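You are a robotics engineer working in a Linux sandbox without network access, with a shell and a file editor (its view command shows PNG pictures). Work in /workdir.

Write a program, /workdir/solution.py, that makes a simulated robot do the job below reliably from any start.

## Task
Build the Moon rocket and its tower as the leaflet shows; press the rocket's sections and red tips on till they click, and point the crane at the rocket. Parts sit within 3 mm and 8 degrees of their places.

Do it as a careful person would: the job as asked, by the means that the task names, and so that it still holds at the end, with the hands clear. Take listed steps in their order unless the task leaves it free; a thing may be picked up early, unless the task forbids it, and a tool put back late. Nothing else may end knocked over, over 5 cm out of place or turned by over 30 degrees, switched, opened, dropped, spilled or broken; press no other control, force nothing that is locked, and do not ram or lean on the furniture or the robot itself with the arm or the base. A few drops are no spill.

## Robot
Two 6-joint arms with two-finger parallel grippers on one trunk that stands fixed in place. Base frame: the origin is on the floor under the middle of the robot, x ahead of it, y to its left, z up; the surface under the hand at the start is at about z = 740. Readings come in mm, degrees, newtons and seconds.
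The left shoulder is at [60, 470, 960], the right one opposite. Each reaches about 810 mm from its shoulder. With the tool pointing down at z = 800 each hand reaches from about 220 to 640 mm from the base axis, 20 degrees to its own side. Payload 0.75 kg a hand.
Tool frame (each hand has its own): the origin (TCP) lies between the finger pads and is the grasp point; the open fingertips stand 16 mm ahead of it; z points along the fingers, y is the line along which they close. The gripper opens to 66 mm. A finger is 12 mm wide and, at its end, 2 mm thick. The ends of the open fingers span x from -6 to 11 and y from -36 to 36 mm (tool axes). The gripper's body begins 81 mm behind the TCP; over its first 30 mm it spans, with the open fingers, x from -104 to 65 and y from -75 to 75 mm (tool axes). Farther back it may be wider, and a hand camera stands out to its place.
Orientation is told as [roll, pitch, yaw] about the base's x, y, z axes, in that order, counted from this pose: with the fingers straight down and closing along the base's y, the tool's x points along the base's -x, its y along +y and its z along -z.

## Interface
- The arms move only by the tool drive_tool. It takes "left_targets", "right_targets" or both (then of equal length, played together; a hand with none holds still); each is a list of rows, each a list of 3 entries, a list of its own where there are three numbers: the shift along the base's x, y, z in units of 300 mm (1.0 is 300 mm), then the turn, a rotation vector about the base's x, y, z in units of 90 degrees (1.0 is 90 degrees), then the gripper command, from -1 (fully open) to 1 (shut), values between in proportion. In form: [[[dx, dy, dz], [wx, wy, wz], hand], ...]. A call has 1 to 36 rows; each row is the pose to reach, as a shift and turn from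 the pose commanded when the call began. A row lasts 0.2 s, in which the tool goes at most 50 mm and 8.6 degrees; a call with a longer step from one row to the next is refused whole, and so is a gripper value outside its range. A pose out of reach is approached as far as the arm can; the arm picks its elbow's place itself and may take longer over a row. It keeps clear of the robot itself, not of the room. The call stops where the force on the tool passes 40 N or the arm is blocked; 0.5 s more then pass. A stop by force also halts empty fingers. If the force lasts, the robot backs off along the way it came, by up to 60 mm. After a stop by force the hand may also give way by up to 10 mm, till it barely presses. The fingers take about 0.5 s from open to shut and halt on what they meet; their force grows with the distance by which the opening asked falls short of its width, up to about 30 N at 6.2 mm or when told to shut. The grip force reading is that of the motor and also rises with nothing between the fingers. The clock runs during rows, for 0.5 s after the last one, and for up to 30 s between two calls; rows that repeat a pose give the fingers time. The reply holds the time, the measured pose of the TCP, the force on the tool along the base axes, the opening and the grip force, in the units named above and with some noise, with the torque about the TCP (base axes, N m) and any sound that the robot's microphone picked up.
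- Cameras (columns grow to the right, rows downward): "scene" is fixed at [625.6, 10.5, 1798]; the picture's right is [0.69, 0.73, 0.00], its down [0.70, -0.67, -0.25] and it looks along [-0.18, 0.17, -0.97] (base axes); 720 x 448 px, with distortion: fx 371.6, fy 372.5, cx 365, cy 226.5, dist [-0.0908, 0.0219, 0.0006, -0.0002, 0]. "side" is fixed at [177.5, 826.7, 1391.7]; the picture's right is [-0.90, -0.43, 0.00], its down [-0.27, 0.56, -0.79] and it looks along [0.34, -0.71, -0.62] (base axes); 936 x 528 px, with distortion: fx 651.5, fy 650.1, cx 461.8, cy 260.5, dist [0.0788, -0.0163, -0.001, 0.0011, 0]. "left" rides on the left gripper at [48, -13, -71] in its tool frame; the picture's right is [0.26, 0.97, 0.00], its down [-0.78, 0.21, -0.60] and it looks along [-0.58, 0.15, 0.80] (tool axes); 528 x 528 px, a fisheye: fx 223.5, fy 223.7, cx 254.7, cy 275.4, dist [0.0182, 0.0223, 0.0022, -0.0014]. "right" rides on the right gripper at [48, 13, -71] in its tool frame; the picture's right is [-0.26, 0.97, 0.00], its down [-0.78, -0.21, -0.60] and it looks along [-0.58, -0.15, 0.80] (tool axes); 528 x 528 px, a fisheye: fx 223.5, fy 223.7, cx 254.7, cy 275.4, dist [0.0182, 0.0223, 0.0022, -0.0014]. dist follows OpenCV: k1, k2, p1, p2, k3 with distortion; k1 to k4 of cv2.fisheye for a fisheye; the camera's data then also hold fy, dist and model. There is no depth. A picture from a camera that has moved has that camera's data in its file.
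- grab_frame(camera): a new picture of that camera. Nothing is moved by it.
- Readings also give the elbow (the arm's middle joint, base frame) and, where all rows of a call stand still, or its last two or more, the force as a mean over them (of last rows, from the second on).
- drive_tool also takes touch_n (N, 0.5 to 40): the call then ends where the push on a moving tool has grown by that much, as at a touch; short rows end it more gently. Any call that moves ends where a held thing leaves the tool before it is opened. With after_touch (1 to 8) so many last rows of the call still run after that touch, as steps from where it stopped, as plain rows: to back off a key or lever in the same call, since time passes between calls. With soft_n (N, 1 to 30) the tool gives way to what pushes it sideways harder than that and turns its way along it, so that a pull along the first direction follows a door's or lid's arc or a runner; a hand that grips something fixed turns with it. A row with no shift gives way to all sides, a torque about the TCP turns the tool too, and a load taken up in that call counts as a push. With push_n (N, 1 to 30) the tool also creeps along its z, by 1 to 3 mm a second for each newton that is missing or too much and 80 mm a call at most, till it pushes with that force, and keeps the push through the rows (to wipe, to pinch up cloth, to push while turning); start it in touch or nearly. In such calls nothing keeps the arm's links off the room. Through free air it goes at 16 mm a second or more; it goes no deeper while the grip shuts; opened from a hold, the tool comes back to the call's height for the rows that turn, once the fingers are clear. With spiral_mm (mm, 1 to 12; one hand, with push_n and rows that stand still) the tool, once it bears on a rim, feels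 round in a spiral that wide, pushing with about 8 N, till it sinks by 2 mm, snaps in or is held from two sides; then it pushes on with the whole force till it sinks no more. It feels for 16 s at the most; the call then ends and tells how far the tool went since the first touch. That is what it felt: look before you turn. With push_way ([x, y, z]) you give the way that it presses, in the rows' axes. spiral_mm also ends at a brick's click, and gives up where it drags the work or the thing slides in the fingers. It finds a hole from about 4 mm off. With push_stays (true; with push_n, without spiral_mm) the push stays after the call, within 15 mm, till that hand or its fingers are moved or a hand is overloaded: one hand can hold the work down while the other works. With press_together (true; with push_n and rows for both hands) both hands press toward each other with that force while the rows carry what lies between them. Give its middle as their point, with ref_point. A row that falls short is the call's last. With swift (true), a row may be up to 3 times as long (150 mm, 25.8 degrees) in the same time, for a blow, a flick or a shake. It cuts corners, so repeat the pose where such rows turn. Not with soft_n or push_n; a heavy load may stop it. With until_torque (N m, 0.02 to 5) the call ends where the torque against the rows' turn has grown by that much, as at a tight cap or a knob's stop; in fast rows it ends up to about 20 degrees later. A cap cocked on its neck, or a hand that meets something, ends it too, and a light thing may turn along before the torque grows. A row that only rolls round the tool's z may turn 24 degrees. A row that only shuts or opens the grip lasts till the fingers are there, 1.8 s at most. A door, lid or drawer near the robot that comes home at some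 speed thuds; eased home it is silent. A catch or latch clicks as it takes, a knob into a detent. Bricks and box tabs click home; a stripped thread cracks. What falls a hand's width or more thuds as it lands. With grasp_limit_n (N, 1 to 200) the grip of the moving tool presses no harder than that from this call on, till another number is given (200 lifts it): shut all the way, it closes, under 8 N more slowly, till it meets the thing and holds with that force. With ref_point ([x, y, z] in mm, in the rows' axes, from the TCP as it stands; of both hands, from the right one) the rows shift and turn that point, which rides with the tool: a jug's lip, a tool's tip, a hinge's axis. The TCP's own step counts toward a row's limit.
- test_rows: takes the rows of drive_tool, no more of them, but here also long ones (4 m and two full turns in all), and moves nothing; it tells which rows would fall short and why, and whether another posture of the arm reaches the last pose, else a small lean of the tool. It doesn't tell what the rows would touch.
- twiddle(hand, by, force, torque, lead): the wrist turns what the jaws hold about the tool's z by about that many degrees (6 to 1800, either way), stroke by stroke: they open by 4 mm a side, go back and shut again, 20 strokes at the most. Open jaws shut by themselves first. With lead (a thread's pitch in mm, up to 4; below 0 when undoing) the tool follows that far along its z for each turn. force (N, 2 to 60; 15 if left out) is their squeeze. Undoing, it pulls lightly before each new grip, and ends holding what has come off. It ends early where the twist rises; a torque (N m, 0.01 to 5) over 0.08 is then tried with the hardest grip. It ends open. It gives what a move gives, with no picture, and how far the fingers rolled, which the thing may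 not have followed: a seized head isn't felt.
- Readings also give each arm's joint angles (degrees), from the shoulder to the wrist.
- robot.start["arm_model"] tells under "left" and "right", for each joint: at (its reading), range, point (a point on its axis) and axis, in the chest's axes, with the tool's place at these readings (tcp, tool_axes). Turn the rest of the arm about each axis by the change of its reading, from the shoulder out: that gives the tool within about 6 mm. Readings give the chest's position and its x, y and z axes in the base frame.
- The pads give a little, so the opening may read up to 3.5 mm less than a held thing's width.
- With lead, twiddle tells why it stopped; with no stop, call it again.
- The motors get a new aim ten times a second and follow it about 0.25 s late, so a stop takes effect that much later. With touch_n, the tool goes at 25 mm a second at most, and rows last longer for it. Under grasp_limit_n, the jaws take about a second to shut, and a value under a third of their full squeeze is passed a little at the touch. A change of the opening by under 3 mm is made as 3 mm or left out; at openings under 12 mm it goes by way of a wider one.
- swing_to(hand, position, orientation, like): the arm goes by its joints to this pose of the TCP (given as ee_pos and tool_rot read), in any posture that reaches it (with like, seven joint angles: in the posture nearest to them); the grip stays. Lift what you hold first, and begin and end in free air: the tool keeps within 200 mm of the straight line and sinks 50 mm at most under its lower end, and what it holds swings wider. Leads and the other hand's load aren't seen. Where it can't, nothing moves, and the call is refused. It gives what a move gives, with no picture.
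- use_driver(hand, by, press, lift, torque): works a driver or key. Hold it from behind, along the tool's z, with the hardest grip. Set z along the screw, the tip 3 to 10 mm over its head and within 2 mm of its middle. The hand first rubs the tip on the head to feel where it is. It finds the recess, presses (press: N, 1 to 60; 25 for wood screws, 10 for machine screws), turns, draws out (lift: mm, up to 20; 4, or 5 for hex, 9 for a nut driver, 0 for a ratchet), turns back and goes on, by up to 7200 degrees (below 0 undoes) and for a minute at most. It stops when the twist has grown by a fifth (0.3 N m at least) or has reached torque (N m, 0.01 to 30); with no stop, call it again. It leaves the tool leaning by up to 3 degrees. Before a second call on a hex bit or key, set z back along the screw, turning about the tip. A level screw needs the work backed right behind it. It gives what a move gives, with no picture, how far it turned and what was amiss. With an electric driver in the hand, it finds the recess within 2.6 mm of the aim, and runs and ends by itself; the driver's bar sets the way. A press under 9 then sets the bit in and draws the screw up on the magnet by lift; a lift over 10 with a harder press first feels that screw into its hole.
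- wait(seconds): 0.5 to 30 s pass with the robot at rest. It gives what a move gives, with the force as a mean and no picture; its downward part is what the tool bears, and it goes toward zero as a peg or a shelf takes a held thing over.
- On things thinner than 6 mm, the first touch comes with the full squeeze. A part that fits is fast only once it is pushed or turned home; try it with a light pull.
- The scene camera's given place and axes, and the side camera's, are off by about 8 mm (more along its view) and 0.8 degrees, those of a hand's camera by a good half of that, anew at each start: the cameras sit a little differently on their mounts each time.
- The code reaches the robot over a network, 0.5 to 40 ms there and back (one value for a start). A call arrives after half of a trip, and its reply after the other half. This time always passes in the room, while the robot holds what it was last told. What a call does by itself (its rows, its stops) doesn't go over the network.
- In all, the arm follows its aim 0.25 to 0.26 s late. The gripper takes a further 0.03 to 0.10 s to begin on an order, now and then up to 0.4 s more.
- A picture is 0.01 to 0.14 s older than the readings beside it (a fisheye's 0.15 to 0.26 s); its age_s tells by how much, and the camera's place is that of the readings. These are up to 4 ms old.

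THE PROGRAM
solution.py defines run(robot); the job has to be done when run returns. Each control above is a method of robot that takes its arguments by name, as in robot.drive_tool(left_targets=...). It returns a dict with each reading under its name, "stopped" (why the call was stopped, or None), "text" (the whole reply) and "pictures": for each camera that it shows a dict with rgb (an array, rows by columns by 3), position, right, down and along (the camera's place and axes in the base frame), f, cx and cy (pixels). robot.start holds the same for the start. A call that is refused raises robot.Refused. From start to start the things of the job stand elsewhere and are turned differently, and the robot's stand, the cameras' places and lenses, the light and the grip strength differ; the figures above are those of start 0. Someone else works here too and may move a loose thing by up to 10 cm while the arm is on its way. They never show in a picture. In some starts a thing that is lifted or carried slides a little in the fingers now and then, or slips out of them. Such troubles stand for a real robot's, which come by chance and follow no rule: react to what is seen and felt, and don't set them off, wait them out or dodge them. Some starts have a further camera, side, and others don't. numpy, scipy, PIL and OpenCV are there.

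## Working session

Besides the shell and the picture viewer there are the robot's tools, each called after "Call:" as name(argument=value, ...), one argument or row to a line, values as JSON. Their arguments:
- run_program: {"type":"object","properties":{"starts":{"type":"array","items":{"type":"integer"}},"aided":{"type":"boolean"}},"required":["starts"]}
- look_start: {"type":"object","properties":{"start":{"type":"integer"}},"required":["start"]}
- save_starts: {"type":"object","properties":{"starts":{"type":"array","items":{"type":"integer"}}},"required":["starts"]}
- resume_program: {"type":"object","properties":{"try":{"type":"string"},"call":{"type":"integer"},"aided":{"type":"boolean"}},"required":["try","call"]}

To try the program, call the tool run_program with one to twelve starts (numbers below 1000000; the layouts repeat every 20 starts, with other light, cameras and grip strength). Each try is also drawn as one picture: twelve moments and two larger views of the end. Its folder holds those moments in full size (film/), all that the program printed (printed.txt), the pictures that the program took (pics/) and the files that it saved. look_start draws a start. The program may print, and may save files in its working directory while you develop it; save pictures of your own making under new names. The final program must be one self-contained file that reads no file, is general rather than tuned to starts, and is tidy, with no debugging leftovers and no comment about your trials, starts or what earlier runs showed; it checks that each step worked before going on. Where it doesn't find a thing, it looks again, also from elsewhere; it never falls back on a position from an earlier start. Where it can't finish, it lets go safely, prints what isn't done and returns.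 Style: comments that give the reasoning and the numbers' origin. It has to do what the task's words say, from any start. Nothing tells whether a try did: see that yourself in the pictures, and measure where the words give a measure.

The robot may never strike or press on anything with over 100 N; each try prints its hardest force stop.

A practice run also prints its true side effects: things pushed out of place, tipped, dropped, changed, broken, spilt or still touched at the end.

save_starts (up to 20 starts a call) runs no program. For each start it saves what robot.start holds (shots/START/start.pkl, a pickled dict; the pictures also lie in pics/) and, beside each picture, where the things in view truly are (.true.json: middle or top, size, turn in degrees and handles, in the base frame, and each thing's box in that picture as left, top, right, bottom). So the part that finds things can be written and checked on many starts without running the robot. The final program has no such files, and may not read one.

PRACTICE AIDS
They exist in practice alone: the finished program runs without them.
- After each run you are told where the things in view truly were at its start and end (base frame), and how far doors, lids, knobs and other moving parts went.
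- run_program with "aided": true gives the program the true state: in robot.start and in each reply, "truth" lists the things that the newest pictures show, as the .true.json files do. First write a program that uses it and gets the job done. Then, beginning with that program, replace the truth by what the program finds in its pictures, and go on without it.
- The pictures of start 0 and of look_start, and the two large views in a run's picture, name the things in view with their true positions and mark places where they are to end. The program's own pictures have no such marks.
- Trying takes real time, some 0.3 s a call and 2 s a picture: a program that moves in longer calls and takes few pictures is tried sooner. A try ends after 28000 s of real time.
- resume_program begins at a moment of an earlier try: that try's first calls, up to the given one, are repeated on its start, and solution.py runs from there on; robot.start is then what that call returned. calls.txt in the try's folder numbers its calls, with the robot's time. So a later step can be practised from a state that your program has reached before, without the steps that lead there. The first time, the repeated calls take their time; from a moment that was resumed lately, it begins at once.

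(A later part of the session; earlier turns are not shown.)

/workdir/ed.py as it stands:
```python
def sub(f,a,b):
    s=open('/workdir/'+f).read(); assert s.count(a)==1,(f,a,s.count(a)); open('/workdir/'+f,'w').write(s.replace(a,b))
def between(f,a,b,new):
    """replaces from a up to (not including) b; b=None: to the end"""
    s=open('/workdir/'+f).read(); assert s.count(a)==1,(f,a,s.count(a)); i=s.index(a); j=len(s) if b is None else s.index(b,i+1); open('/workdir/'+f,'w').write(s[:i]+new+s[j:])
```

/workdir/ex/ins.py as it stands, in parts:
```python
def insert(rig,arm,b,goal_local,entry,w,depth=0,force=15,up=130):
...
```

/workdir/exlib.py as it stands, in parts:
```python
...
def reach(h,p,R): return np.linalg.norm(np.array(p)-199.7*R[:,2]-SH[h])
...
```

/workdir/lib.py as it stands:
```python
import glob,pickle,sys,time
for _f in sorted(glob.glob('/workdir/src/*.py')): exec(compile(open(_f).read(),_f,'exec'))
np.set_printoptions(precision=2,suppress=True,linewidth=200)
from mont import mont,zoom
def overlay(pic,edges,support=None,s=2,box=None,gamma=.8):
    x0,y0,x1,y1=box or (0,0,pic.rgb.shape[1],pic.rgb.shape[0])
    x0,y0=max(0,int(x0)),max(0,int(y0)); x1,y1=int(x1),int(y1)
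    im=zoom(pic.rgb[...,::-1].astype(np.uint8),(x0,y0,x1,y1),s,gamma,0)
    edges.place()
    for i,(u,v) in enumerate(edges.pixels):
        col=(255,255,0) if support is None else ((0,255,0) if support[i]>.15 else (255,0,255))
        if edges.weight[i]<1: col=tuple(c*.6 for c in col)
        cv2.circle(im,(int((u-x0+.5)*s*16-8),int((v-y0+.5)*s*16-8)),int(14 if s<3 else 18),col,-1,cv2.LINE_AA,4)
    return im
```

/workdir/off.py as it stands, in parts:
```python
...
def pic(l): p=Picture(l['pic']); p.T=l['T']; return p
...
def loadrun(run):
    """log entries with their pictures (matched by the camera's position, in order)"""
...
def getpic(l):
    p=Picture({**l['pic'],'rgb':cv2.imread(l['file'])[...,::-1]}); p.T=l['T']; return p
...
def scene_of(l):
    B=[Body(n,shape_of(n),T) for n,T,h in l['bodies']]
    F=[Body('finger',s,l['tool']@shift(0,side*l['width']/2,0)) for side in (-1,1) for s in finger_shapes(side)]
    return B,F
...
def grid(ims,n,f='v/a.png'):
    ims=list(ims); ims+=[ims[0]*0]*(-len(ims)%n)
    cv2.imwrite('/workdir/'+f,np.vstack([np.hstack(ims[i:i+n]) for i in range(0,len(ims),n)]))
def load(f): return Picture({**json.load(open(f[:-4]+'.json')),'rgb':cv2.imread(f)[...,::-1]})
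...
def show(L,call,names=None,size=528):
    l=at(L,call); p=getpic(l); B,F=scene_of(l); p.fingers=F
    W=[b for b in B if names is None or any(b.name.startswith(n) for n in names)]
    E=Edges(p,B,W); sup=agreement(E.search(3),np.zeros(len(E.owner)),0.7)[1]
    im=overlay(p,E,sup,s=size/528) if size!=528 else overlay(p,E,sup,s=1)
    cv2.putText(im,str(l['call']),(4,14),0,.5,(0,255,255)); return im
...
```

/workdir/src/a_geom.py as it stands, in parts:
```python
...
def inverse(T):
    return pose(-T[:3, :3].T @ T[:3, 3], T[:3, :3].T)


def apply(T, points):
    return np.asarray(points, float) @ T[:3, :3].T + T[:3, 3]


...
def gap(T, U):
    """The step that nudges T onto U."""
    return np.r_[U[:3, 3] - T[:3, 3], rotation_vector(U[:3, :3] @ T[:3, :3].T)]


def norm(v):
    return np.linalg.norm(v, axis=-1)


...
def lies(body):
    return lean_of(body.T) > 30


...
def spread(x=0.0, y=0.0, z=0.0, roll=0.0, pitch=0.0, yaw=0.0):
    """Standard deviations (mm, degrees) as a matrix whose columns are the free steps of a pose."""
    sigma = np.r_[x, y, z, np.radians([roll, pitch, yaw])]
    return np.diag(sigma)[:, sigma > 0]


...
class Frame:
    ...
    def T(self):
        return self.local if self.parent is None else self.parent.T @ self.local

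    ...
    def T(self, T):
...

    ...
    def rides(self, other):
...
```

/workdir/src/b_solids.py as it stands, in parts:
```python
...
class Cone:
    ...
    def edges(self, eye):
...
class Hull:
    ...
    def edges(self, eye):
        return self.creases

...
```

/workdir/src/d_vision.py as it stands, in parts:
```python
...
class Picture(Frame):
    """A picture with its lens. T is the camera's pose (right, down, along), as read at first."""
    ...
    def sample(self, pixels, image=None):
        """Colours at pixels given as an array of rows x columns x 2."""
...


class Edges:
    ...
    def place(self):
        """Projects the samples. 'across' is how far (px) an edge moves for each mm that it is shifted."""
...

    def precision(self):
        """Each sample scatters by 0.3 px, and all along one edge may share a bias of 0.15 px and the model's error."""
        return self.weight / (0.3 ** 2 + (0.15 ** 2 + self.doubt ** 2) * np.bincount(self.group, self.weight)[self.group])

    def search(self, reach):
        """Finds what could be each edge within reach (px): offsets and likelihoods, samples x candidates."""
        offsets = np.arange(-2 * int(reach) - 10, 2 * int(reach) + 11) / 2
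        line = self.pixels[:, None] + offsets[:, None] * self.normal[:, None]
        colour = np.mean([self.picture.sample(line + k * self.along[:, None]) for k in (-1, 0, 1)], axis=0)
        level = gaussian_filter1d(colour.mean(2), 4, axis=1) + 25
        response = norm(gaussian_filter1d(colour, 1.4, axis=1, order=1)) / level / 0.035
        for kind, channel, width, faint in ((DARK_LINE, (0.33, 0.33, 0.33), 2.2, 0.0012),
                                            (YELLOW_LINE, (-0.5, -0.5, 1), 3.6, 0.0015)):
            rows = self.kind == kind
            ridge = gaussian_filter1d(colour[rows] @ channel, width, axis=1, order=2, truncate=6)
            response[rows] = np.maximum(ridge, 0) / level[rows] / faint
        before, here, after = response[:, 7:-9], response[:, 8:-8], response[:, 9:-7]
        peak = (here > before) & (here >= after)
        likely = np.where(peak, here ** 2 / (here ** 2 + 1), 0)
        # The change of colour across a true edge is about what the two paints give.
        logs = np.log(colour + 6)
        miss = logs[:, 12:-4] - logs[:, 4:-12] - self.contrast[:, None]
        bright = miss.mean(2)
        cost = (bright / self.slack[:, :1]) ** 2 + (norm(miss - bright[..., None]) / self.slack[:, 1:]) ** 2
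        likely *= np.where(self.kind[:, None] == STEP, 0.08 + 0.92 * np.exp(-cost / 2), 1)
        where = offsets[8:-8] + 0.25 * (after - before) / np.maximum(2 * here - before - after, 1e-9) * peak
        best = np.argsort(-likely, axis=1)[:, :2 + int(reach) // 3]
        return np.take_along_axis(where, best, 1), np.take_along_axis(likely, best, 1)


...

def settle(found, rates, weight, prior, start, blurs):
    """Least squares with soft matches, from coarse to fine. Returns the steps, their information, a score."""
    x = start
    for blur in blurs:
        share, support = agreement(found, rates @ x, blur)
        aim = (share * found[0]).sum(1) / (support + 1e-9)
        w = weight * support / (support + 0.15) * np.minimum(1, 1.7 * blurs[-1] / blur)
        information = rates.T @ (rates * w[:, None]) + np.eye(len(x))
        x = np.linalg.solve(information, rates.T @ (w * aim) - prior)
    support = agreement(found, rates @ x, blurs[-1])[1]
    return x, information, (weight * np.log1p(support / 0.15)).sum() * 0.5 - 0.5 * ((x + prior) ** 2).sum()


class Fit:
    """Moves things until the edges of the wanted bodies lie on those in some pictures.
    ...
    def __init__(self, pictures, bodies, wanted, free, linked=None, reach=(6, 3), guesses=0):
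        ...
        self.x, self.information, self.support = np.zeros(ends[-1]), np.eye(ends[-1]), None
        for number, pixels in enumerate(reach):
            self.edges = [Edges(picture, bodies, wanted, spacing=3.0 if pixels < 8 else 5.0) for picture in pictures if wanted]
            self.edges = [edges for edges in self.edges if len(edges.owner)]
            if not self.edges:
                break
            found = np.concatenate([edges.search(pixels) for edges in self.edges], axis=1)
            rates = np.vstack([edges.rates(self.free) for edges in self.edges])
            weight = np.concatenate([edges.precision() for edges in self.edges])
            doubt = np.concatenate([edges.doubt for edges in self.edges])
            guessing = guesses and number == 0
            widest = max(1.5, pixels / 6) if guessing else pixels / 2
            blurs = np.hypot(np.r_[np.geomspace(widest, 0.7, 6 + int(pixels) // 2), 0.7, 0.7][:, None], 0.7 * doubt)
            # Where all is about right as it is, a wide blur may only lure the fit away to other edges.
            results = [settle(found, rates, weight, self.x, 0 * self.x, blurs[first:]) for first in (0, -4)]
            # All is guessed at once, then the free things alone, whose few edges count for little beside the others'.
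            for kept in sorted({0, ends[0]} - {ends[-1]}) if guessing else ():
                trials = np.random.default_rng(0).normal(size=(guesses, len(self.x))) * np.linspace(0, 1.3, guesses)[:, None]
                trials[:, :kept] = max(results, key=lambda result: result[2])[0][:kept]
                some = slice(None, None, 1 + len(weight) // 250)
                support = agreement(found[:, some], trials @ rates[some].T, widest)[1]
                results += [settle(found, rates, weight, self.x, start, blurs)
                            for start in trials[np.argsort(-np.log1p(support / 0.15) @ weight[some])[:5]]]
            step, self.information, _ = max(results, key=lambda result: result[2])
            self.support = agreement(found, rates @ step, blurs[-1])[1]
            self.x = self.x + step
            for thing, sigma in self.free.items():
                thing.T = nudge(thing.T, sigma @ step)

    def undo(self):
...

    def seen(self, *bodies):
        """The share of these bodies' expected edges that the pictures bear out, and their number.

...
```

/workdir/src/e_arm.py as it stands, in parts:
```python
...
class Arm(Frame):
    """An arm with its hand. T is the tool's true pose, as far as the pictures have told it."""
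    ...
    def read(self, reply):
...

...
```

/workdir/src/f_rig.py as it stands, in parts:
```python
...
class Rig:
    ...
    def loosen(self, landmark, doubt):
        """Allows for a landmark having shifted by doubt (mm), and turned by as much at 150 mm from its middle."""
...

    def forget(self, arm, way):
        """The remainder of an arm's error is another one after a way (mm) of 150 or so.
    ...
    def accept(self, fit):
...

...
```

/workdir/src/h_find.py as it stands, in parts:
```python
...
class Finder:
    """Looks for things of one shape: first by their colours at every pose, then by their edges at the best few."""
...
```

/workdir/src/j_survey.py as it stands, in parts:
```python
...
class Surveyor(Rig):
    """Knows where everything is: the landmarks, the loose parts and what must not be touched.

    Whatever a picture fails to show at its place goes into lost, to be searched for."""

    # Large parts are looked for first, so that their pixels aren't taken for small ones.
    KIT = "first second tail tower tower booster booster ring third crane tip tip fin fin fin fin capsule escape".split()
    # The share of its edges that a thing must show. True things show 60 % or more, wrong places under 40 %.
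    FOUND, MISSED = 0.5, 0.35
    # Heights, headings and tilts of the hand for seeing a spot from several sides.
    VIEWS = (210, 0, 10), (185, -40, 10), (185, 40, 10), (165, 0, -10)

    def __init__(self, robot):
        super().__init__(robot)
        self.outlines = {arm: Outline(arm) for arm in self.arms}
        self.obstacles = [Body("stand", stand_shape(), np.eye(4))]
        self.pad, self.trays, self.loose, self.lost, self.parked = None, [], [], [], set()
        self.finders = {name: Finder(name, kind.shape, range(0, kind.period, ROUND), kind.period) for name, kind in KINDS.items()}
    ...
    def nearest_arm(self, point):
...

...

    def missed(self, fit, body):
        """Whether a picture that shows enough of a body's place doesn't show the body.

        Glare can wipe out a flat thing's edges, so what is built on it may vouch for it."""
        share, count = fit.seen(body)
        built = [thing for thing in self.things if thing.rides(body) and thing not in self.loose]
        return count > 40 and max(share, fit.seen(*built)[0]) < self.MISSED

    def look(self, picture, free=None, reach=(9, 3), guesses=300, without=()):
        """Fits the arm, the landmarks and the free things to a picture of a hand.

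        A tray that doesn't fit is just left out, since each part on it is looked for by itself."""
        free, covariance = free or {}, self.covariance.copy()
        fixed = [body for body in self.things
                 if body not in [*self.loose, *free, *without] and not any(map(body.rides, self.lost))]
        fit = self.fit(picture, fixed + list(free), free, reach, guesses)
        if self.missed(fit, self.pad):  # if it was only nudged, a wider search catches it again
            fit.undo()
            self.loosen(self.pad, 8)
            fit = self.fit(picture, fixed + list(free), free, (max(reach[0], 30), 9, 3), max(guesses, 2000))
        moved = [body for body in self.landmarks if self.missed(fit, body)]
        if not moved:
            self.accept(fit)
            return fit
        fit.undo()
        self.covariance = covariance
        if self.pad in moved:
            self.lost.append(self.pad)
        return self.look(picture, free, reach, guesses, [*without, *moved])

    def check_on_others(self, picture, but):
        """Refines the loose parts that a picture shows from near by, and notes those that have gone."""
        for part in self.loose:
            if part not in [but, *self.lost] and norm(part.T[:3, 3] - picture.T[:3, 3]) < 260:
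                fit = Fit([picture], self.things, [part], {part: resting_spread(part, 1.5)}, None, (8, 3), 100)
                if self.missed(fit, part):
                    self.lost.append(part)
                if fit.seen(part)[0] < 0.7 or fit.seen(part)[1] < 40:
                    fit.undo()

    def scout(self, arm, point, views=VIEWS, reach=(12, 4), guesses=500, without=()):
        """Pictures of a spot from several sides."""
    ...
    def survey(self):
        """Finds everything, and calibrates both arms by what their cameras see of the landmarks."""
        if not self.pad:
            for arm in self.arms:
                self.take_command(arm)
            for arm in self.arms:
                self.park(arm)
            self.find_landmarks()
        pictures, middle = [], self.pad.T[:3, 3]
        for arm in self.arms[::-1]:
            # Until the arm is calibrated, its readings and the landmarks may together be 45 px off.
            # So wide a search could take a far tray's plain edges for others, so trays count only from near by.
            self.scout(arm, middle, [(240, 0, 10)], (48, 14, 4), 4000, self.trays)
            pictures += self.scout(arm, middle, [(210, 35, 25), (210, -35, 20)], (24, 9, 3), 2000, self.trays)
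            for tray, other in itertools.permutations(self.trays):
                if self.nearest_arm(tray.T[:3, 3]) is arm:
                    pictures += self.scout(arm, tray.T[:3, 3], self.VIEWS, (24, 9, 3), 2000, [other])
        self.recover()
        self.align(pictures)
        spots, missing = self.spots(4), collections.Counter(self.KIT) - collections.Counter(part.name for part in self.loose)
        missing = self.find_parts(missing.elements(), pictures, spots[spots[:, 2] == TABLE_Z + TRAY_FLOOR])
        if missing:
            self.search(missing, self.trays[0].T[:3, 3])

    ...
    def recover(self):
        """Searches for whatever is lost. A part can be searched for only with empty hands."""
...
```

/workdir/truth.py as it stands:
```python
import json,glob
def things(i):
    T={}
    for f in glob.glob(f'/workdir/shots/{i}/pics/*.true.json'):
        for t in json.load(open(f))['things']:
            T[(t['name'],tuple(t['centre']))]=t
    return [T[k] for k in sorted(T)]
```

```bash
cd /workdir && cp -r src old/src_033 && cat > rs.py <<'E'
"""replays recorded surveys offline: rs.py RUN.."""
from off import *
import truth
V='-v' in sys.argv
def dd(d): return np.r_[d[:3],np.degrees(d[3:])]
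class Fake:
    class Refused(Exception): pass
    def __init__(s,run):
        s.n=int(run.split('start')[1]); s.start=pickle.load(open(f'/workdir/shots/{s.n}/start.pkl','rb'))
        F=sorted([f for f in glob.glob(f'/workdir/runs/{run}/pics/*.json') if not f.endswith('true.json') and not f.split('/')[-1].startswith('000')],key=lambda f:int(f.split('/')[-1].split('_')[0]))
        s.scene=[f for f in F if 'scene' in f][0]; s.hand=[f for f in F if 'scene' not in f][:14]
    def data(s,f): return {**json.load(open(f)),'rgb':cv2.imread(f[:-5]+'.png')[...,::-1]}
    def grab_frame(s,camera): return {'pictures':{camera:s.data(s.scene if camera=='scene' else s.next)}}
class Stop(Exception): pass
class S(Builder):
    def take_command(s,arm): pass
    def park(s,arm): pass
    def travel(s,arm,goal):
        best=(1e9,None)
        for f in s.robot.hand:
            if arm.hand in f.split('/')[-1]:
                j=json.load(open(f)); T=Picture({**j,'rgb':np.zeros((2,2,3))}).read@inverse(arm.given_mount); d=gap(T,goal)
                best=min(best,(norm(d[:3])+200*norm(d[3:]),f))
        if best[0]>70: raise Stop('no such picture %.0f'%best[0])
        s.robot.next=best[1]; s.forget(arm,300)
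    def view(s,*a):
        try: return super().view(*a)
        except Stop as e:
            if V: print('   (no picture)')
            return False
    def search(s,names,near): s.missing=list(names)
    def look(s,pic,*a,**k):
        P=[x.T for x in s.landmarks]; T=pic.parent.T; f=super().look(pic,*a,**k)
        if V: print('  look',pic.parent.hand,*['%s %.2f/%d'%(x.name[0],*f.seen(x))+(' MOVED%s'%dd(gap(p,x.T))[[0,1,5]] if norm(gap(p,x.T))>2 else '') for x,p in zip(s.landmarks,P) if f.seen(x)[1]>10],'arm',dd(gap(T,pic.parent.T))[:3],'LOST' if s.lost else '')
        s.shares+= [(x.name[0],f.seen(x)[0]) for x in s.landmarks if f.seen(x)[1]>150]
        return f
_find=Finder.find
def find(f,views,*a):
    b,sh=_find(f,views,*a)
    if b: b.share=sh
    FOUND.append((f.name,sh)); return b,sh
Finder.find=find
NAMES={'first':'first','second':'second','tail':'tail','tower':'tower','booster':'booster','ring':'ring','third':'third','crane':'crane','fin':'fin','capsule':'capsule'}
def main(run):
    global FOUND; FOUND=[]
    t=time.process_time(); r=Fake(run); b=S(r); b.missing=[]; b.shares=[]
    try: b.survey()
    except Mishap as e: print('MISHAP',e)
    TT=truth.things(r.n); out=[]; errs=[]
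    for p in b.loose:
        c=[x for x in TT if p.name in x['name'] and not (p.name=='tower' and ('crane' in x['name'] or 'escape' in x['name']))]
        m=apply(p.T,p.shape.middle if p.name!='crane' else (24.7,0,15))
        e=min([(norm(m[:2]-x['centre'][:2]),tuple(m[:2]-x['centre'][:2])) for x in c])[1] if c else None
        if e is not None: errs.append(e)
        p.e=e
    mean=np.median(errs,0) if errs else 0
    for p in b.loose:
        bad=p.e is not None and norm(np.array(p.e)-mean)>9
        out.append('%s%02.0f%s%s'%(p.name[:3],100*p.share,'L' if lies(p) else '','(BAD %.0f)'%norm(np.array(p.e)-mean) if bad else ''))
    sh=lambda k:'%s %.2f/%.2f'%(k,np.min([s for n,s in b.shares if n==k] or [0]),np.mean([s for n,s in b.shares if n==k] or [0]))
    print(run,sh('p'),sh('g'),sh('b'),'off',np.round(mean,1),'cpu %.0f'%(time.process_time()-t),'\n   ',*out,'MISSING %s'%[(n,round(s,2)) for n,s in FOUND if n in b.missing and s<b.FOUND] if b.missing else '',flush=True)
    return b
ALL='016_start21 016_start22 016_start23 016_start25 028_start26 028_start27 028_start43 028_start45 032_start48 032_start49 032_start50 032_start51 033_start60 033_start64 033_start70 033_start72'.split()
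if __name__=='__main__':
    A=[a for a in sys.argv[1:] if a!='-v']
    for run in (ALL[::2] if A==['a'] else ALL[1::2] if A==['b'] else [r for r in ALL if r[-2:] in A] or A): main(run)
E
export OMP_NUM_THREADS=1; python - <<'E'
import sys; sys.path.insert(0,'/workdir')
import truth
print([t['name'] for t in truth.things(60)])
E
(python rs.py a > /tmp/ra.txt 2>&1 &) ; timeout 560 python rs.py b > /tmp/rb.txt 2>&1; sleep 5; cat /tmp/ra.txt /tmp/rb.txt
```

```text
['black interstage ring', 'first stage', 'launch pad', 'red tail fin', 'red tail fin', 'red tail fin', 'red tail fin', 'second stage', 'silver capsule', 'strap-on booster', 'strap-on booster', 'tail section', 'third stage', 'tower section', 'tower section', 'yellow crane']
016_start21 p 0.78/0.94 g 0.53/0.58 b 0.37/0.50 off [6.1 0.9] cpu 49 
    fir70 sec77 tai85 tow91 tow88 boo77 boo81 rin93 thi87 cra89 tip97 tip94L fin96 fin94 fin93 fin91 cap88 esc81 
016_start23 p 0.84/0.95 g 0.52/0.55 b 0.38/0.47 off [-3.9 -2.2] cpu 54 
    fir68 sec73 tai83 tow79 tow81 boo77 boo81 rin88 thi84 cra85 tip96 tip80L fin92 fin90 fin91 fin90 cap78 esc79 
028_start26 p 0.65/0.89 g 0.38/0.51 b 0.36/0.50 off [-6.2  2.9] cpu 58 
    fir60 tai79 tow61 tow65 rin69 thi74 cra84 tip96 tip95 fin93 fin90 fin88 fin90 cap82 esc71 MISSING [('second', np.float64(0.42)), ('booster', np.float64(0.22)), ('booster', np.float64(0.23))]
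028_start43 p 0.81/0.94 g 0.52/0.62 b 0.37/0.46 off [-1.7 -0.2] cpu 55 
    fir70 sec80 tai78 tow77 tow83 boo86 boo81 rin94 thi84 cra86 tip97 tip85L fin94 fin90 fin91 fin93 cap79 esc74 
032_start48 p 0.84/0.94 g 0.48/0.59 b 0.48/0.52 off [ 7.1 -3.6] cpu 68 
    fir68 sec54 tai87 tow80 tow78 boo77 boo77 rin95 thi67 cra74 tip97 tip70L fin92 fin95 fin88 fin92 cap66L(BAD 117) esc63 
032_start50 p 0.61/0.84 g 0.49/0.59 b 0.44/0.49 off [-3.5  2.6] cpu 54 
    fir61 tai85 tow68 tow81 rin95 thi75 cra87 tip95 tip95L fin93 fin90 fin88 fin91 cap89 esc80 MISSING [('second', np.float64(0.49)), ('booster', np.float64(0.31)), ('booster', np.float64(0.3))]
033_start60 p 0.97/0.97 g 0.41/0.42 b 0.00/0.00 off [-3.5  3.3] cpu 70 
    fir56 tai69 tow61(BAD 10) tow61 boo68L cra73 tip96 tip52 fin90 fin92 fin79 fin90 MISSING [('second', np.float64(0.43)), ('booster', np.float64(0.35)), ('ring', np.float64(0.4)), ('third', np.float64(0.29)), ('capsule', np.float64(0.42)), ('escape', np.float64(0.18))]
016_start22 p 0.81/0.93 g 0.54/0.60 b 0.53/0.57 off [ 5.  -0.6] cpu 54 
    fir63 sec70 tai82 tow77 tow86 boo81 boo80 rin91 thi82 cra90 tip96 tip91L fin95 fin91 fin92 fin91 cap89 esc80 
016_start25 p 0.86/0.93 g 0.55/0.67 b 0.36/0.45 off [0.4 2.4] cpu 50 
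    fir56 sec64 tai76 tow77 tow85 boo91 boo90 rin92 thi87 cra91 tip96 tip96 fin93 fin90 fin87 fin88 cap82 esc78 
028_start27 p 0.78/0.89 g 0.42/0.49 b 0.35/0.42 off [-2.8  3. ] cpu 57 
    fir63 sec57 tai78 tow77 tow77 boo86 rin87 thi85 cra92 tip94 tip95L fin93 fin91 fin87 fin94 cap84 esc78 MISSING [('booster', np.float64(0.36))]
028_start45 p 0.87/0.94 g 0.60/0.70 b 0.36/0.43 off [-2.7  3.3] cpu 46 
    fir71 sec74 tai86 tow83 tow84 boo92 boo93 rin94 thi87 cra90 tip96 tip97 fin93 fin92 fin91 fin93 cap84 esc79 
032_start49 p 0.66/0.90 g 0.54/0.59 b 0.41/0.46 off [5.3 0.3] cpu 60 
    fir68 sec53 tai81 tow73L tow73 boo81 boo77 rin77 thi80 cra86 tip97 tip84L fin90 fin88 fin88 fin92 cap90 esc82 
032_start51 p 0.74/0.88 g 0.56/0.60 b 0.36/0.37 off [-4.4 -4.2] cpu 55 
    sec72 tai77 tow90 tow86 rin94 thi85 cra95 tip97 tip91L fin92 fin91 fin90 fin89 cap88 esc80 MISSING [('first', np.float64(0.34)), ('booster', np.float64(0.27)), ('booster', np.float64(0.3))]
033_start64 p 0.79/0.92 g 0.59/0.68 b 0.50/0.50 off [-3.6 -3.1] cpu 60 
    fir55 sec53 tai79 tow78 tow87 boo80 boo77 rin77 thi79 cra91 tip83 tip93L fin90 fin90 fin88 fin88 cap81 esc79 
033_start72 p 0.85/0.94 g 0.37/0.43 b 0.40/0.53 off [ 2.3 -1.9] cpu 48 
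    fir76 sec77 tai82 tow89 tow85 boo93 rin86 thi80 cra93 tip97 tip93L fin92 fin90 fin84 fin90 cap88 esc75 MISSING [('booster', np.float64(0.09))]
```

```bash
cd /workdir && export OMP_NUM_THREADS=1 && python - <<'E'
from ed import *
f='src/d_vision.py'
between(f,'    def precision(self):','    def search(self, reach):','''    def precision(self, doubt):
        """Each sample scatters by 0.3 px, and all along one edge may share a bias of 0.15 px and the model's error."""
        return self.weight / (0.3 ** 2 + (0.15 ** 2 + doubt ** 2) * np.bincount(self.group, self.weight)[self.group])

''')
sub(f,'def settle(found, rates, weight, prior, start, blurs):\n    """Least squares with soft matches, from coarse to fine. Returns the steps, their information, a score."""',
 'def settle(found, rates, weight, vote, prior, start, blurs):\n    """Least squares with soft matches, from coarse to fine. Returns the steps, their information and a score."""')
sub(f,'(weight * np.log1p(support / 0.15)).sum() * 0.5','(vote * np.log1p(support / 0.15)).sum() * 0.5')
sub(f,'''            weight = np.concatenate([edges.precision() for edges in self.edges])
''','''            # A roughly modelled edge pulls little, but that it is matched at all counts as much as for any other.
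            weight, vote = np.hstack([(edges.precision(edges.doubt), edges.precision(0)) for edges in self.edges])
''')
sub(f,'settle(found, rates, weight, self.x, 0 * self.x','settle(found, rates, weight, vote, self.x, 0 * self.x')
sub(f,'settle(found, rates, weight, self.x, start, blurs)','settle(found, rates, weight, vote, self.x, start, blurs)')
sub(f,'@ weight[some])','@ vote[some])')
f='src/j_survey.py'
between(f,'    def missed(self, fit, body):','    def check_on_others','''    def missed(self, fit, body):
        """Whether a picture that shows enough of a body's place doesn't show the body; a lost one must show well.

        Glare can wipe out a flat thing's edges, so what is built on it may vouch for it."""
        share, count = fit.seen(body)
        built = [thing for thing in self.things if thing.rides(body) and thing not in self.loose]
        if body in self.lost:
            return count < 40 or share < self.SURE
        return count > 40 and max(share, fit.seen(*built)[0]) < self.MISSED

    def look(self, picture, free=None, reach=(9, 3), guesses=300, without=()):
        """Fits the arm, the landmarks and the free things to a picture of a hand.

        A tray that doesn't fit is just left out, since each part on it is looked for by itself."""
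        free, covariance = free or {}, self.covariance.copy()
        fixed = [body for body in self.things if body not in [*self.loose, *free] and not any(map(body.rides, without))]
        fit = self.fit(picture, fixed + list(free), free, reach, guesses)
        if self.pad in fixed and self.missed(fit, self.pad):  # if it was only nudged, a wider search catches it again
            fit.undo()
            self.loosen(self.pad, 8)
            fit = self.fit(picture, fixed + list(free), free, (max(reach[0], 30), 9, 3), max(guesses, 2000))
        moved = [body for body in self.landmarks if body in fixed and self.missed(fit, body)]
        self.lost = [body for body in self.lost if body not in fixed] + [self.pad] * (self.pad in moved)
        if not moved:
            self.accept(fit)
            return fit
        fit.undo()
        self.covariance = covariance
        return self.look(picture, free, reach, guesses, [*without, *moved])

''')
sub(f,'''    # The share of its edges that a thing must show. True things show 60 % or more, wrong places under 40 %.
    FOUND, MISSED = 0.5, 0.35
''','''    # The share of its edges that a thing must show. True things mostly show 60 % or more, wrong places under 40 %.
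    SURE, FOUND, MISSED = 0.65, 0.5, 0.35
''')
between(f,'        pictures, middle = [], self.pad.T[:3, 3]\n','        self.recover()\n','''        pictures, first = [], self.nearest_arm(self.pad.T[:3, 3])
        for arm in sorted(self.arms, key=lambda arm: arm is not first):
            # Until the arm is calibrated, its readings and the landmarks may together be 45 px off.
            # So wide a search could take a far tray's plain edges for others, so trays count only from near by.
            views = (240, 0, 10), (210, 35, 25), (210, -35, 20)
            pictures += self.scout(arm, self.pad.T[:3, 3], views, (48, 14, 4), 4000, self.trays)
            for tray, other in itertools.permutations(self.trays):
                if self.nearest_arm(tray.T[:3, 3]) is arm:
                    pictures += self.scout(arm, tray.T[:3, 3], self.VIEWS, (48, 14, 4), 4000, [other])
''')
E
(python rs.py a > /tmp/ra.txt 2>&1 &) ; timeout 570 python rs.py b > /tmp/rb.txt 2>&1; sleep 8; cat /tmp/ra.txt /tmp/rb.txt | sed 's/np.float64//g'
```

```text
016_start21 p 0.76/0.93 g 0.69/0.72 b 0.49/0.52 off [ 3.9 -0.5] cpu 53 
    fir58 sec75 tai83 tow91 tow87 boo81 boo78 rin91 thi87 cra89 tip96 tip91L fin96 fin94 fin93 fin91 cap88 esc81 
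016_start23 p 0.84/0.95 g 0.65/0.71 b 0.41/0.50 off [-2.4 -2.4] cpu 59 
    fir71 sec72 tai83 tow86 tow79 boo77 boo83 rin89 thi81 cra86 tip96 tip79L fin93 fin90 fin92 fin89 cap78 esc77 
028_start26 p 0.64/0.89 g 0.40/0.54 b 0.59/0.67 off [-5.4  2.2] cpu 53 
    fir59 sec67 tai84 tow81 tow80 rin92 thi81 cra87 tip96 tip97 fin90 fin93 fin87 fin88 cap82 esc72 MISSING [('booster', (0.4)), ('booster', (0.41))]
028_start43 p 0.81/0.94 g 0.52/0.60 b 0.41/0.43 off [-3.3 -0.6] cpu 63 
    fir69 sec73 tai74 tow81 tow79 boo83 boo85 rin92 thi85 cra86 tip97 tip83L fin93 fin91 fin90 fin93 cap79 esc73 
032_start48 p 0.81/0.94 g 0.50/0.60 b 0.49/0.51 off [ 7.5 -4.7] cpu 63 
    fir60 sec60 tai83 tow91 tow87 boo73 boo73 rin91 thi86 cra97 tip97 tip91L fin92 fin95 fin91 fin93 cap89 esc83 
032_start50 p 0.60/0.84 g 0.44/0.54 b 0.41/0.47 off [-3.4  0.9] cpu 64 
    fir66 sec53 tai85 tow86 tow82 rin93 thi75 cra91 tip97 tip94L fin90 fin93 fin88 fin93 cap90 esc79 MISSING [('booster', (0.34)), ('booster', (0.26))]
033_start60 p 0.36/0.77 g 0.50/0.56 b 0.00/0.00 off [4.6 6.1] cpu 71 
    fir58 tai64 tow60(BAD 15) tow66(BAD 10) boo61 boo86 rin67(BAD 22) cra82(BAD 16) tip96 tip97 fin92 fin92 fin87 fin91 cap87(BAD 19) esc83 MISSING [('second', (0.39)), ('third', (0.35))]
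033_start70 p 0.79/0.89 g 0.66/0.69 b 0.53/0.64 off [-1.9  0.1] cpu 59 
    fir73 sec75 tai78 tow84 tow81 boo82 boo75 rin81 thi84 cra89 tip97 tip93L fin89 fin90 fin82 fin92 cap85 esc83 
cpu 55 
    fir63 sec64 tai79 tow83 tow80 boo81 boo75 rin76 thi83 cra89 tip97 tip92L fin90 fin89 fin81 fin92 cap87 esc83 
016_start22 p 0.82/0.93 g 0.54/0.63 b 0.54/0.63 off [ 4.9 -0.6] cpu 52 
    fir66 sec71 tai82 tow88 tow83 boo81 boo82 rin93 thi82 cra91 tip97 tip91L fin95 fin91 fin92 fin90 cap90 esc79 
016_start25 p 0.85/0.93 g 0.50/0.56 b 0.40/0.52 off [-1.3  1.9] cpu 55 
    fir62 sec64 tai73 tow85 tow79 boo92 boo91 rin93 thi87 cra91 tip96 tip97 fin92 fin86 fin87 fin91 cap81 esc79 
028_start27 p 0.76/0.89 g 0.82/0.84 b 0.41/0.46 off [-1.7  3.8] cpu 59 
    fir60 sec58 tai79 tow80 tow79 boo87 rin92 thi82 cra92 tip97 tip94L fin93 fin87 fin92 fin94 cap83 esc77 MISSING [('booster', (0.36))]
028_start45 p 0.86/0.94 g 0.53/0.57 b 0.44/0.46 off [-2.2  3.6] cpu 48 
    fir76 sec58 tai85 tow85 tow84 boo93 boo94 rin94 thi87 cra90 tip97 tip97 fin91 fin93 fin93 fin91 cap86 esc80 
032_start49 p 0.65/0.90 g 0.59/0.65 b 0.36/0.43 off [6.9 0.2] cpu 61 
    fir57 sec65 tai80 tow89 tow86 boo85 boo79 rin95 thi81 cra93 tip97 tip85L fin89 fin89 fin90 fin91 cap90 esc79 
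032_start51 p 0.77/0.88 g 0.59/0.67 b 0.39/0.41 off [-5.6 -3.4] cpu 60 
    fir72 sec74 tai81 tow89 tow86 rin88 thi85 cra95 tip97 tip91L fin92 fin90 fin90 fin91 cap87 esc81 MISSING [('booster', (0.31)), ('booster', (0.32))]
033_start64 p 0.79/0.92 g 0.57/0.66 b 0.39/0.42 off [-5.3 -1.8] cpu 84 
    sec58 tai53 tow80 tow85 rin93 thi80 cra91 tip70 tip73L fin71 fin74 fin68 fin66 cap81 esc78 MISSING [('first', (0.44)), ('booster', (0.33)), ('booster', (0.34))]
033_start72 p 0.83/0.94 g 0.55/0.68 b 0.43/0.50 off [ 3.8 -0.7] cpu 57 
    fir72 sec78 tai80 tow87 tow86 boo91 boo78L rin93 thi80 cra93 tip97 tip94L fin91 fin91 fin84 fin89 cap87 esc79 
```

```bash
cd /workdir && export OMP_NUM_THREADS=1 && (python rs.py 60 -v > /tmp/ra.txt 2>&1 &) ; python rs.py 64 -v > /tmp/rb.txt 2>&1; sleep 3; cat /tmp/ra.txt /tmp/rb.txt | sed 's/np.float64//g' | cut -c1-200
```

```text
  look left p 0.99/407 MOVED[-3.66  5.26 -0.05] arm [11.08  5.33 -0.06] 
  look left p 0.99/437 arm [ 0.1   0.31 -0.36] 
  look left p 0.98/561 arm [ 0.78 -0.41 -0.48] 
  look left g 0.62/253 MOVED[-2.71 -3.5  -0.1 ] p 0.86/169 arm [-0.2  -1.   -0.08] 
  look left g 0.59/259 p 0.94/283 arm [0.99 0.04 0.3 ] 
  look left g 0.50/239 p 0.99/265 arm [ 0.1  -0.07  0.13] 
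  look left g 0.52/230 p 0.96/56 arm [0.18 0.2  0.29] 
  look right p 0.36/285 MOVED[10.9   9.9   1.36] arm [-15.29  -0.97   9.45] 
  look right p 0.47/148 MOVED[15.98 18.39  1.63] arm [-0.8  -0.5  -1.04] 
  look right p 0.37/83 MOVED[42.32  4.4  -3.5 ] arm [-0.43  0.92 -3.24] 
  look right p 0.88/12 MOVED[-1.84  4.12  0.51] arm [ 1.42  0.52 -1.6 ] 
  look right p 0.88/12 MOVED[-1.84  4.12  0.51] arm [ 1.42  0.52 -1.6 ] 
  look right p 0.53/63 arm [-0.54 -0.2   0.86] 
  look right p 0.53/63 arm [-0.54 -0.2   0.86] 
  look right p 0.40/229 arm [ 0.1  -0.57  1.35] 
  look right p 0.40/229 arm [ 0.1  -0.57  1.35] 
  look right p 0.38/32 arm [-0.21  0.26  0.39] 
  look right p 0.38/32 arm [-0.21  0.26  0.39] 
033_start60 p 0.36/0.77 g 0.50/0.56 b 0.00/0.00 off [4.6 6.1] cpu 72 
    fir58 tai64 tow60(BAD 15) tow66(BAD 10) boo61 boo86 rin67(BAD 22) cra82(BAD 16) tip96 tip97 fin92 fin92 fin87 fin91 cap87(BAD 19) esc83 MISSING [('second', (0.39)), ('third', (0.35))]
  look left p 0.98/454 MOVED[-13.25   8.44  -0.22] arm [-9.07 -0.81 -0.78] 
  look left p 0.97/543 arm [ 2.32  2.88 -0.16] 
  look left p 0.96/537 arm [-1.54 -0.65 -0.26] 
  look left g 0.70/255 MOVED[-5.59 -2.6  -0.76] p 0.89/364 arm [-0.88  0.6  -0.48] 
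  look left g 0.57/258 p 0.81/128 arm [1.16 0.02 0.4 ] 
  look left g 0.78/234 p 0.99/56 arm [-0.2  -0.19  0.29] 
  look left g 0.59/245 p 0.79/167 arm [ 0.22 -0.3  -0.26] 
  look right p 0.91/366 MOVED[6.69 5.39 0.65] arm [-4.43 -0.87  2.36] 
  look right p 0.91/461 arm [ 1.2  -1.65 -1.09] 
  look right p 0.91/486 arm [-0.14  1.35 -0.12] 
  look right b 0.39/242 MOVED[-0.79  7.1   2.21] p 0.93/296 MOVED[-1.7  -1.36 -0.33] arm [-2.2   0.5  -1.53] 
  look right p 0.77/85 arm [ 0.08 -0.1  -0.05] 
  look right p 0.77/85 arm [ 0.08 -0.1  -0.05] 
  look right b 0.42/253 p 0.87/46 arm [-0.62 -0.43  0.89] 
  look right b 0.44/224 p 0.92/110 arm [-0.79  0.35 -0.1 ] 
033_start64 p 0.79/0.92 g 0.57/0.66 b 0.39/0.42 off [-5.3 -1.8] cpu 84 
    sec58 tai53 tow80 tow85 rin93 thi80 cra91 tip70 tip73L fin71 fin74 fin68 fin66 cap81 esc78 MISSING [('first', (0.44)), ('booster', (0.33)), ('booster', (0.34))]
```

```bash
cd /workdir && export OMP_NUM_THREADS=1 && cat > /tmp/a.py <<'E'
import sys; sys.path.insert(0,'/workdir')
from rs import *
for n in (60,64,70,72,48,49,50,51,21,22,23,25,26,27,43,45):
    st=pickle.load(open(f'/workdir/shots/{n}/start.pkl','rb'))
    print(n,*[dd(gap(a.given_mount,a.mount)).round(1) for a in (Arm('left',st),Arm('right',st))])
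L=loadrun('033_start60')
grid([show(L,7,['green','blue','pad']),show(L,13,['green','blue','pad'])],2)
E
python /tmp/a.py
```

```text
60 [ 0.1  1.3 -4.6  0.2  0.1 -0.1] [-2.  -2.4 -0.6  0.  -0.4 -0. ]
64 [-0.9 -1.1  1.7 -0.3  0.   0.3] [  5.    2.8 -11.    0.   -0.1  -0.1]
70 [-7.2  2.9  3.8  0.3  0.1 -0.2] [-2.2 -1.3  0.1 -0.2  0.2  0.2]
72 [-4.3  0.4 -1.2 -0.3  0.1  0.2] [-7.5  2.9  3.3  0.   0.1 -0.1]
48 [ 1.1 -0.6  2.7  0.2  0.1 -0.5] [-4.1  4.  -0.2 -0.4 -0.3  0.5]
49 [-8.2  5.2  0.2  0.3  0.3  0. ] [-1.1  6.1 -6.  -0.4  0.2  0.2]
50 [-0.4 -0.8  0.2  0.   0.4  0. ] [-0.5 -2.8  2.9 -0.2  0.2  0.2]
51 [-1.1  4.3  2.  -0.2  0.2 -0.3] [ 3.7  0.2 -0.1 -0.  -0.2  0. ]
21 [ 1.1 -0.   0.6 -0.   0.1 -0.3] [  7.3   4.9 -12.3   0.2   0.2  -0.3]
22 [-3.6  3.   3.4  0.1  0.3 -0.2] [-0.9 -4.3  1.4  0.4  0.3 -0.2]
23 [-5.   1.5  3.1 -0.   0.1 -0.1] [ 2.8  2.7 -6.3 -0.2  0.4 -0. ]
25 [  6.5  -4.1 -11.   -0.1   0.1  -0.2] [ 1.3  5.2 -4.   0.   0.2 -0.4]
26 [-0.9 -4.8 -7.6 -0.3  0.1  0.2] [ 0.7  0.7 -5.5 -0.1 -0.1  0.3]
27 [-3.3 -5.7  2.2  0.2  0.2 -0.1] [-7.2  1.5  0.9  0.2  0.5 -0.3]
43 [-0.2  1.7  5.5 -0.1  0.3 -0.1] [-0.   2.7 -3.3  0.   0.2  0. ]
45 [-2.7 -2.7 -2.7 -0.4  0.   0.2] [-1.7 -0.3 -3.3 -0.2  0.2  0.2]
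```

View /workdir/v/a.png

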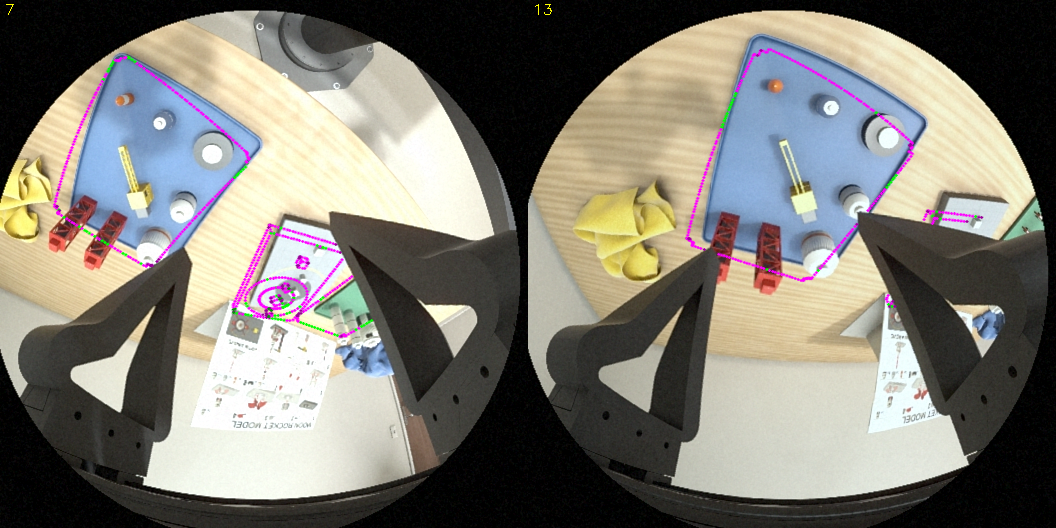

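```bash
cd /workdir && export OMP_NUM_THREADS=1 && cat > /tmp/a.py <<'E'
import sys; sys.path.insert(0,'/workdir')
from rs import *
L=loadrun('033_start60')
for call in (7,9,11,13,15):
  l=at(L,call)
  for names in (['pad'],['blue tray'],['pad','blue tray']):
    for g,sp in ((4000,1),(30000,1.5)):
        p=getpic(l); B,F=scene_of(l); p.fingers=F; B=B[:3]; T=p.T
        W=[b for b in B if b.name in names]; t=time.time()
        free={p:spread(*np.array([10,10,10,2.5,2.5,3])*sp)}
        if len(W)>1: free[W[0]]=spread(5,5,yaw=2)
        f=Fit([p],B,W,free,None,(48,14,4),g)
        print(call,names,g,*['%.2f/%d'%f.seen(w) for w in W],dd(gap(T,p.T)).round(1),'%.1fs'%(time.time()-t))
E
python /tmp/a.py
```

```text
7 ['pad'] 4000 0.29/285 [-12.7 -18.3   9.6  -2.7   5.7   2.6] 0.3s
7 ['pad'] 30000 0.31/292 [ -6.6 -20.8   3.4  -1.2   6.9   2.2] 2.1s
7 ['blue tray'] 4000 0.88/195 [14.8 -0.9  3.3  1.4 -1.1 -7.3] 0.1s
7 ['blue tray'] 30000 0.58/192 [-18.9  -0.4  -9.2   0.8  -7.5  -5.6] 0.6s
7 ['pad', 'blue tray'] 4000 0.85/202 0.28/302 [ 3.4 10.  -2.  -3.9  0.7 -0.5] 0.2s
7 ['pad', 'blue tray'] 30000 0.83/205 0.31/296 [ 0.2 11.3 -1.5 -3.8  0.9 -1.6] 0.7s
9 ['pad'] 4000 0.77/165 [10.7  5.6  5.2 -1.8  0.4 -4. ] 0.1s
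9 ['pad'] 30000 0.81/158 [11.9  5.8  5.9 -1.9  0.7 -3.9] 0.6s
9 ['blue tray'] 4000 0.48/167 [12.3 -1.6 -9.6 -0.6  0.4 -6.1] 0.1s
9 ['blue tray'] 30000 0.83/169 [16.1  0.3 -7.5  0.3  1.1 -6.6] 0.4s
9 ['pad', 'blue tray'] 4000 0.54/171 0.75/198 [15.7  3.6  1.1 -1.   1.2 -3.7] 0.1s
9 ['pad', 'blue tray'] 30000 0.82/168 0.79/166 [13.9  5.5  6.7 -2.   0.8 -3.6] 0.5s
11 ['pad'] 4000 0.00/0 [22.9 30.6 16.4 -1.6  2.2 -5.4] 0.1s
11 ['pad'] 30000 0.38/202 [-13.  -10.1 -13.1   3.1   0.1  -3.1] 0.6s
11 ['blue tray'] 4000 0.74/210 [-3.3 -3.6 -4.7  3.  -5.  -4. ] 0.1s
11 ['blue tray'] 30000 0.74/208 [-3.  -3.5 -4.3  3.  -5.  -4. ] 0.6s
11 ['pad', 'blue tray'] 4000 0.73/198 0.10/182 [  7.7  22.  -11.3  -1.7  -1.8  -4.9] 0.2s
11 ['pad', 'blue tray'] 30000 0.71/209 0.05/147 [ 12.3  22.4 -14.5  -2.8  -2.   -5.1] 0.5s
13 ['pad'] 4000 0.29/257 [-31.9  -6.2  -4.5  -2.1   3.5   1.7] 0.1s
13 ['pad'] 30000 0.48/74 [-9.7  0.6 34.2 -6.6 -0.2  1.9] 0.2s
13 ['blue tray'] 4000 0.62/253 [  0.    1.  -11.4   0.9  -3.1  -7.8] 0.2s
13 ['blue tray'] 30000 0.42/300 [-33.4 -38.8 -43.2  10.6 -10.6  -7.8] 1.2s
13 ['pad', 'blue tray'] 4000 0.48/255 0.75/71 [24.3 20.  -5.6 -0.8 -0.3 -3.3] 0.2s
13 ['pad', 'blue tray'] 30000 0.72/226 0.22/132 [10.7 -0.5 -6.3  1.  -1.1 -3.5] 1.0s
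15 ['pad'] 4000 0.30/197 [  0.9   2.  -20.6  -1.3   4.9   5.5] 0.1s
15 ['pad'] 30000 0.37/190 [ -0.8   4.8 -13.2  -2.9   8.2   6.4] 0.3s
15 ['blue tray'] 4000 0.49/217 [11.7 -4.9 -3.   1.6 -2.1 -4. ] 0.1s
15 ['blue tray'] 30000 0.44/214 [11.1 12.7 -1.1 -2.4 -2.8 -2.9] 0.6s
15 ['pad', 'blue tray'] 4000 0.50/212 1.00/6 [ 8.3  1.8 -0.5 -0.7 -3.5 -3.2] 0.2s
15 ['pad', 'blue tray'] 30000 0.55/220 1.00/4 [ 17.  -16.3  -8.6   4.9  -2.3  -5.8] 1.4s
```

```bash
cd /workdir && export OMP_NUM_THREADS=1 && grep -n "PAINT" src/b_solids.py | head; sed -n '/^PAINTS/,/^HUE_SLACK/p' src/b_solids.py; cat > /tmp/a.py <<'E'
import sys; sys.path.insert(0,'/workdir')
from rs import *
ims=[]
for run,call in (('033_start70',17),('033_start64',15),('032_start51',15)):
    L=loadrun(run); l=at(L,call); p=getpic(l); B,F=scene_of(l); p.fingers=F; b=B[1]
    f=Fit([p],B,[b],{p:spread(8,8,4,1,1,2)},None,(20,9,4,3),4000); print(run,f.seen(b))
    E=f.edges[0]; E.place(); w,lk=E.search(3)
    row=[]
    for g in np.unique(E.group):
        m=np.flatnonzero(E.group==g)
        if len(m)<20: continue
        i=m[len(m)//3]; line=E.pixels[i]+np.arange(-12,12.1,.125)[None,:,None]*E.normal[i]+np.arange(-6,6,.125)[:,None,None]*E.along[i]
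        im=p.sample(line)[...,::-1].astype(np.uint8).copy(); im[:10,96]=(0,0,255); cv2.putText(im,'%s %.2f %.2f'%(E.local[i].round().astype(int),np.median(lk[m].max(1)),(f.support[m]>.15).mean()),(2,88),0,.4,(0,0,255)); row.append(im)
    ims+=(row+[row[0]*0]*4)[:4]
grid(ims,4)
E
python /tmp/a.py
```

```text
7:PAINTS = {
15:PAINT = {name: index for index, name in enumerate(PAINTS)}
16:PAINT_LOG = np.log(np.array([paint[:3] for paint in PAINTS.values()]) + 6)
17:PAINT_SLACK = np.array([paint[3] for paint in PAINTS.values()], float)
19:HUE_SLACK = 0.1 * PAINT_SLACK + 0.45 * norm(PAINT_LOG - PAINT_LOG.mean(1, keepdims=True))
45:        self.paint, self.top = PAINT[paint], PAINT[top or paint]
93:        self.paints = np.where(self.planes[:, 2] > 0.7, PAINT[top or paint], PAINT[paint])
170:    paint = np.where(table < 450, PAINT["wood"], PAINT["unknown"])
PAINTS = {
    "wood": (215, 183, 138, 1.3), "green": (110, 145, 112, 1), "blue": (92, 122, 165, 1),
    "grey": (152, 155, 152, 1), "slate": (92, 91, 88, 1.3), "white": (220, 216, 195, 1),
    "black": (45, 44, 42, 2), "red": (165, 62, 46, 2), "orange": (200, 112, 50, 1.5),
    "yellow": (220, 188, 72, 1.3), "steel": (190, 190, 185, 1.5), "mirror": (120, 120, 115, 3),
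    "hand": (32, 29, 24, 1.5), "slot": (60, 65, 60, 2), "lattice": (110, 52, 46, 2),
    "unknown": (170, 160, 145, 3),
}
PAINT = {name: index for index, name in enumerate(PAINTS)}
PAINT_LOG = np.log(np.array([paint[:3] for paint in PAINTS.values()]) + 6)
PAINT_SLACK = np.array([paint[3] for paint in PAINTS.values()], float)
# Highlights bleach a strong colour, so the stronger a hue is the more it varies.
HUE_SLACK = 0.1 * PAINT_SLACK + 0.45 * norm(PAINT_LOG - PAINT_LOG.mean(1, keepdims=True))
033_start70 (np.float64(0.6423487544483986), np.float64(252.9))
033_start64 (np.float64(0.608251633986928), np.float64(244.8))
032_start51 (np.float64(0.4229808492922565), np.float64(240.2))
```

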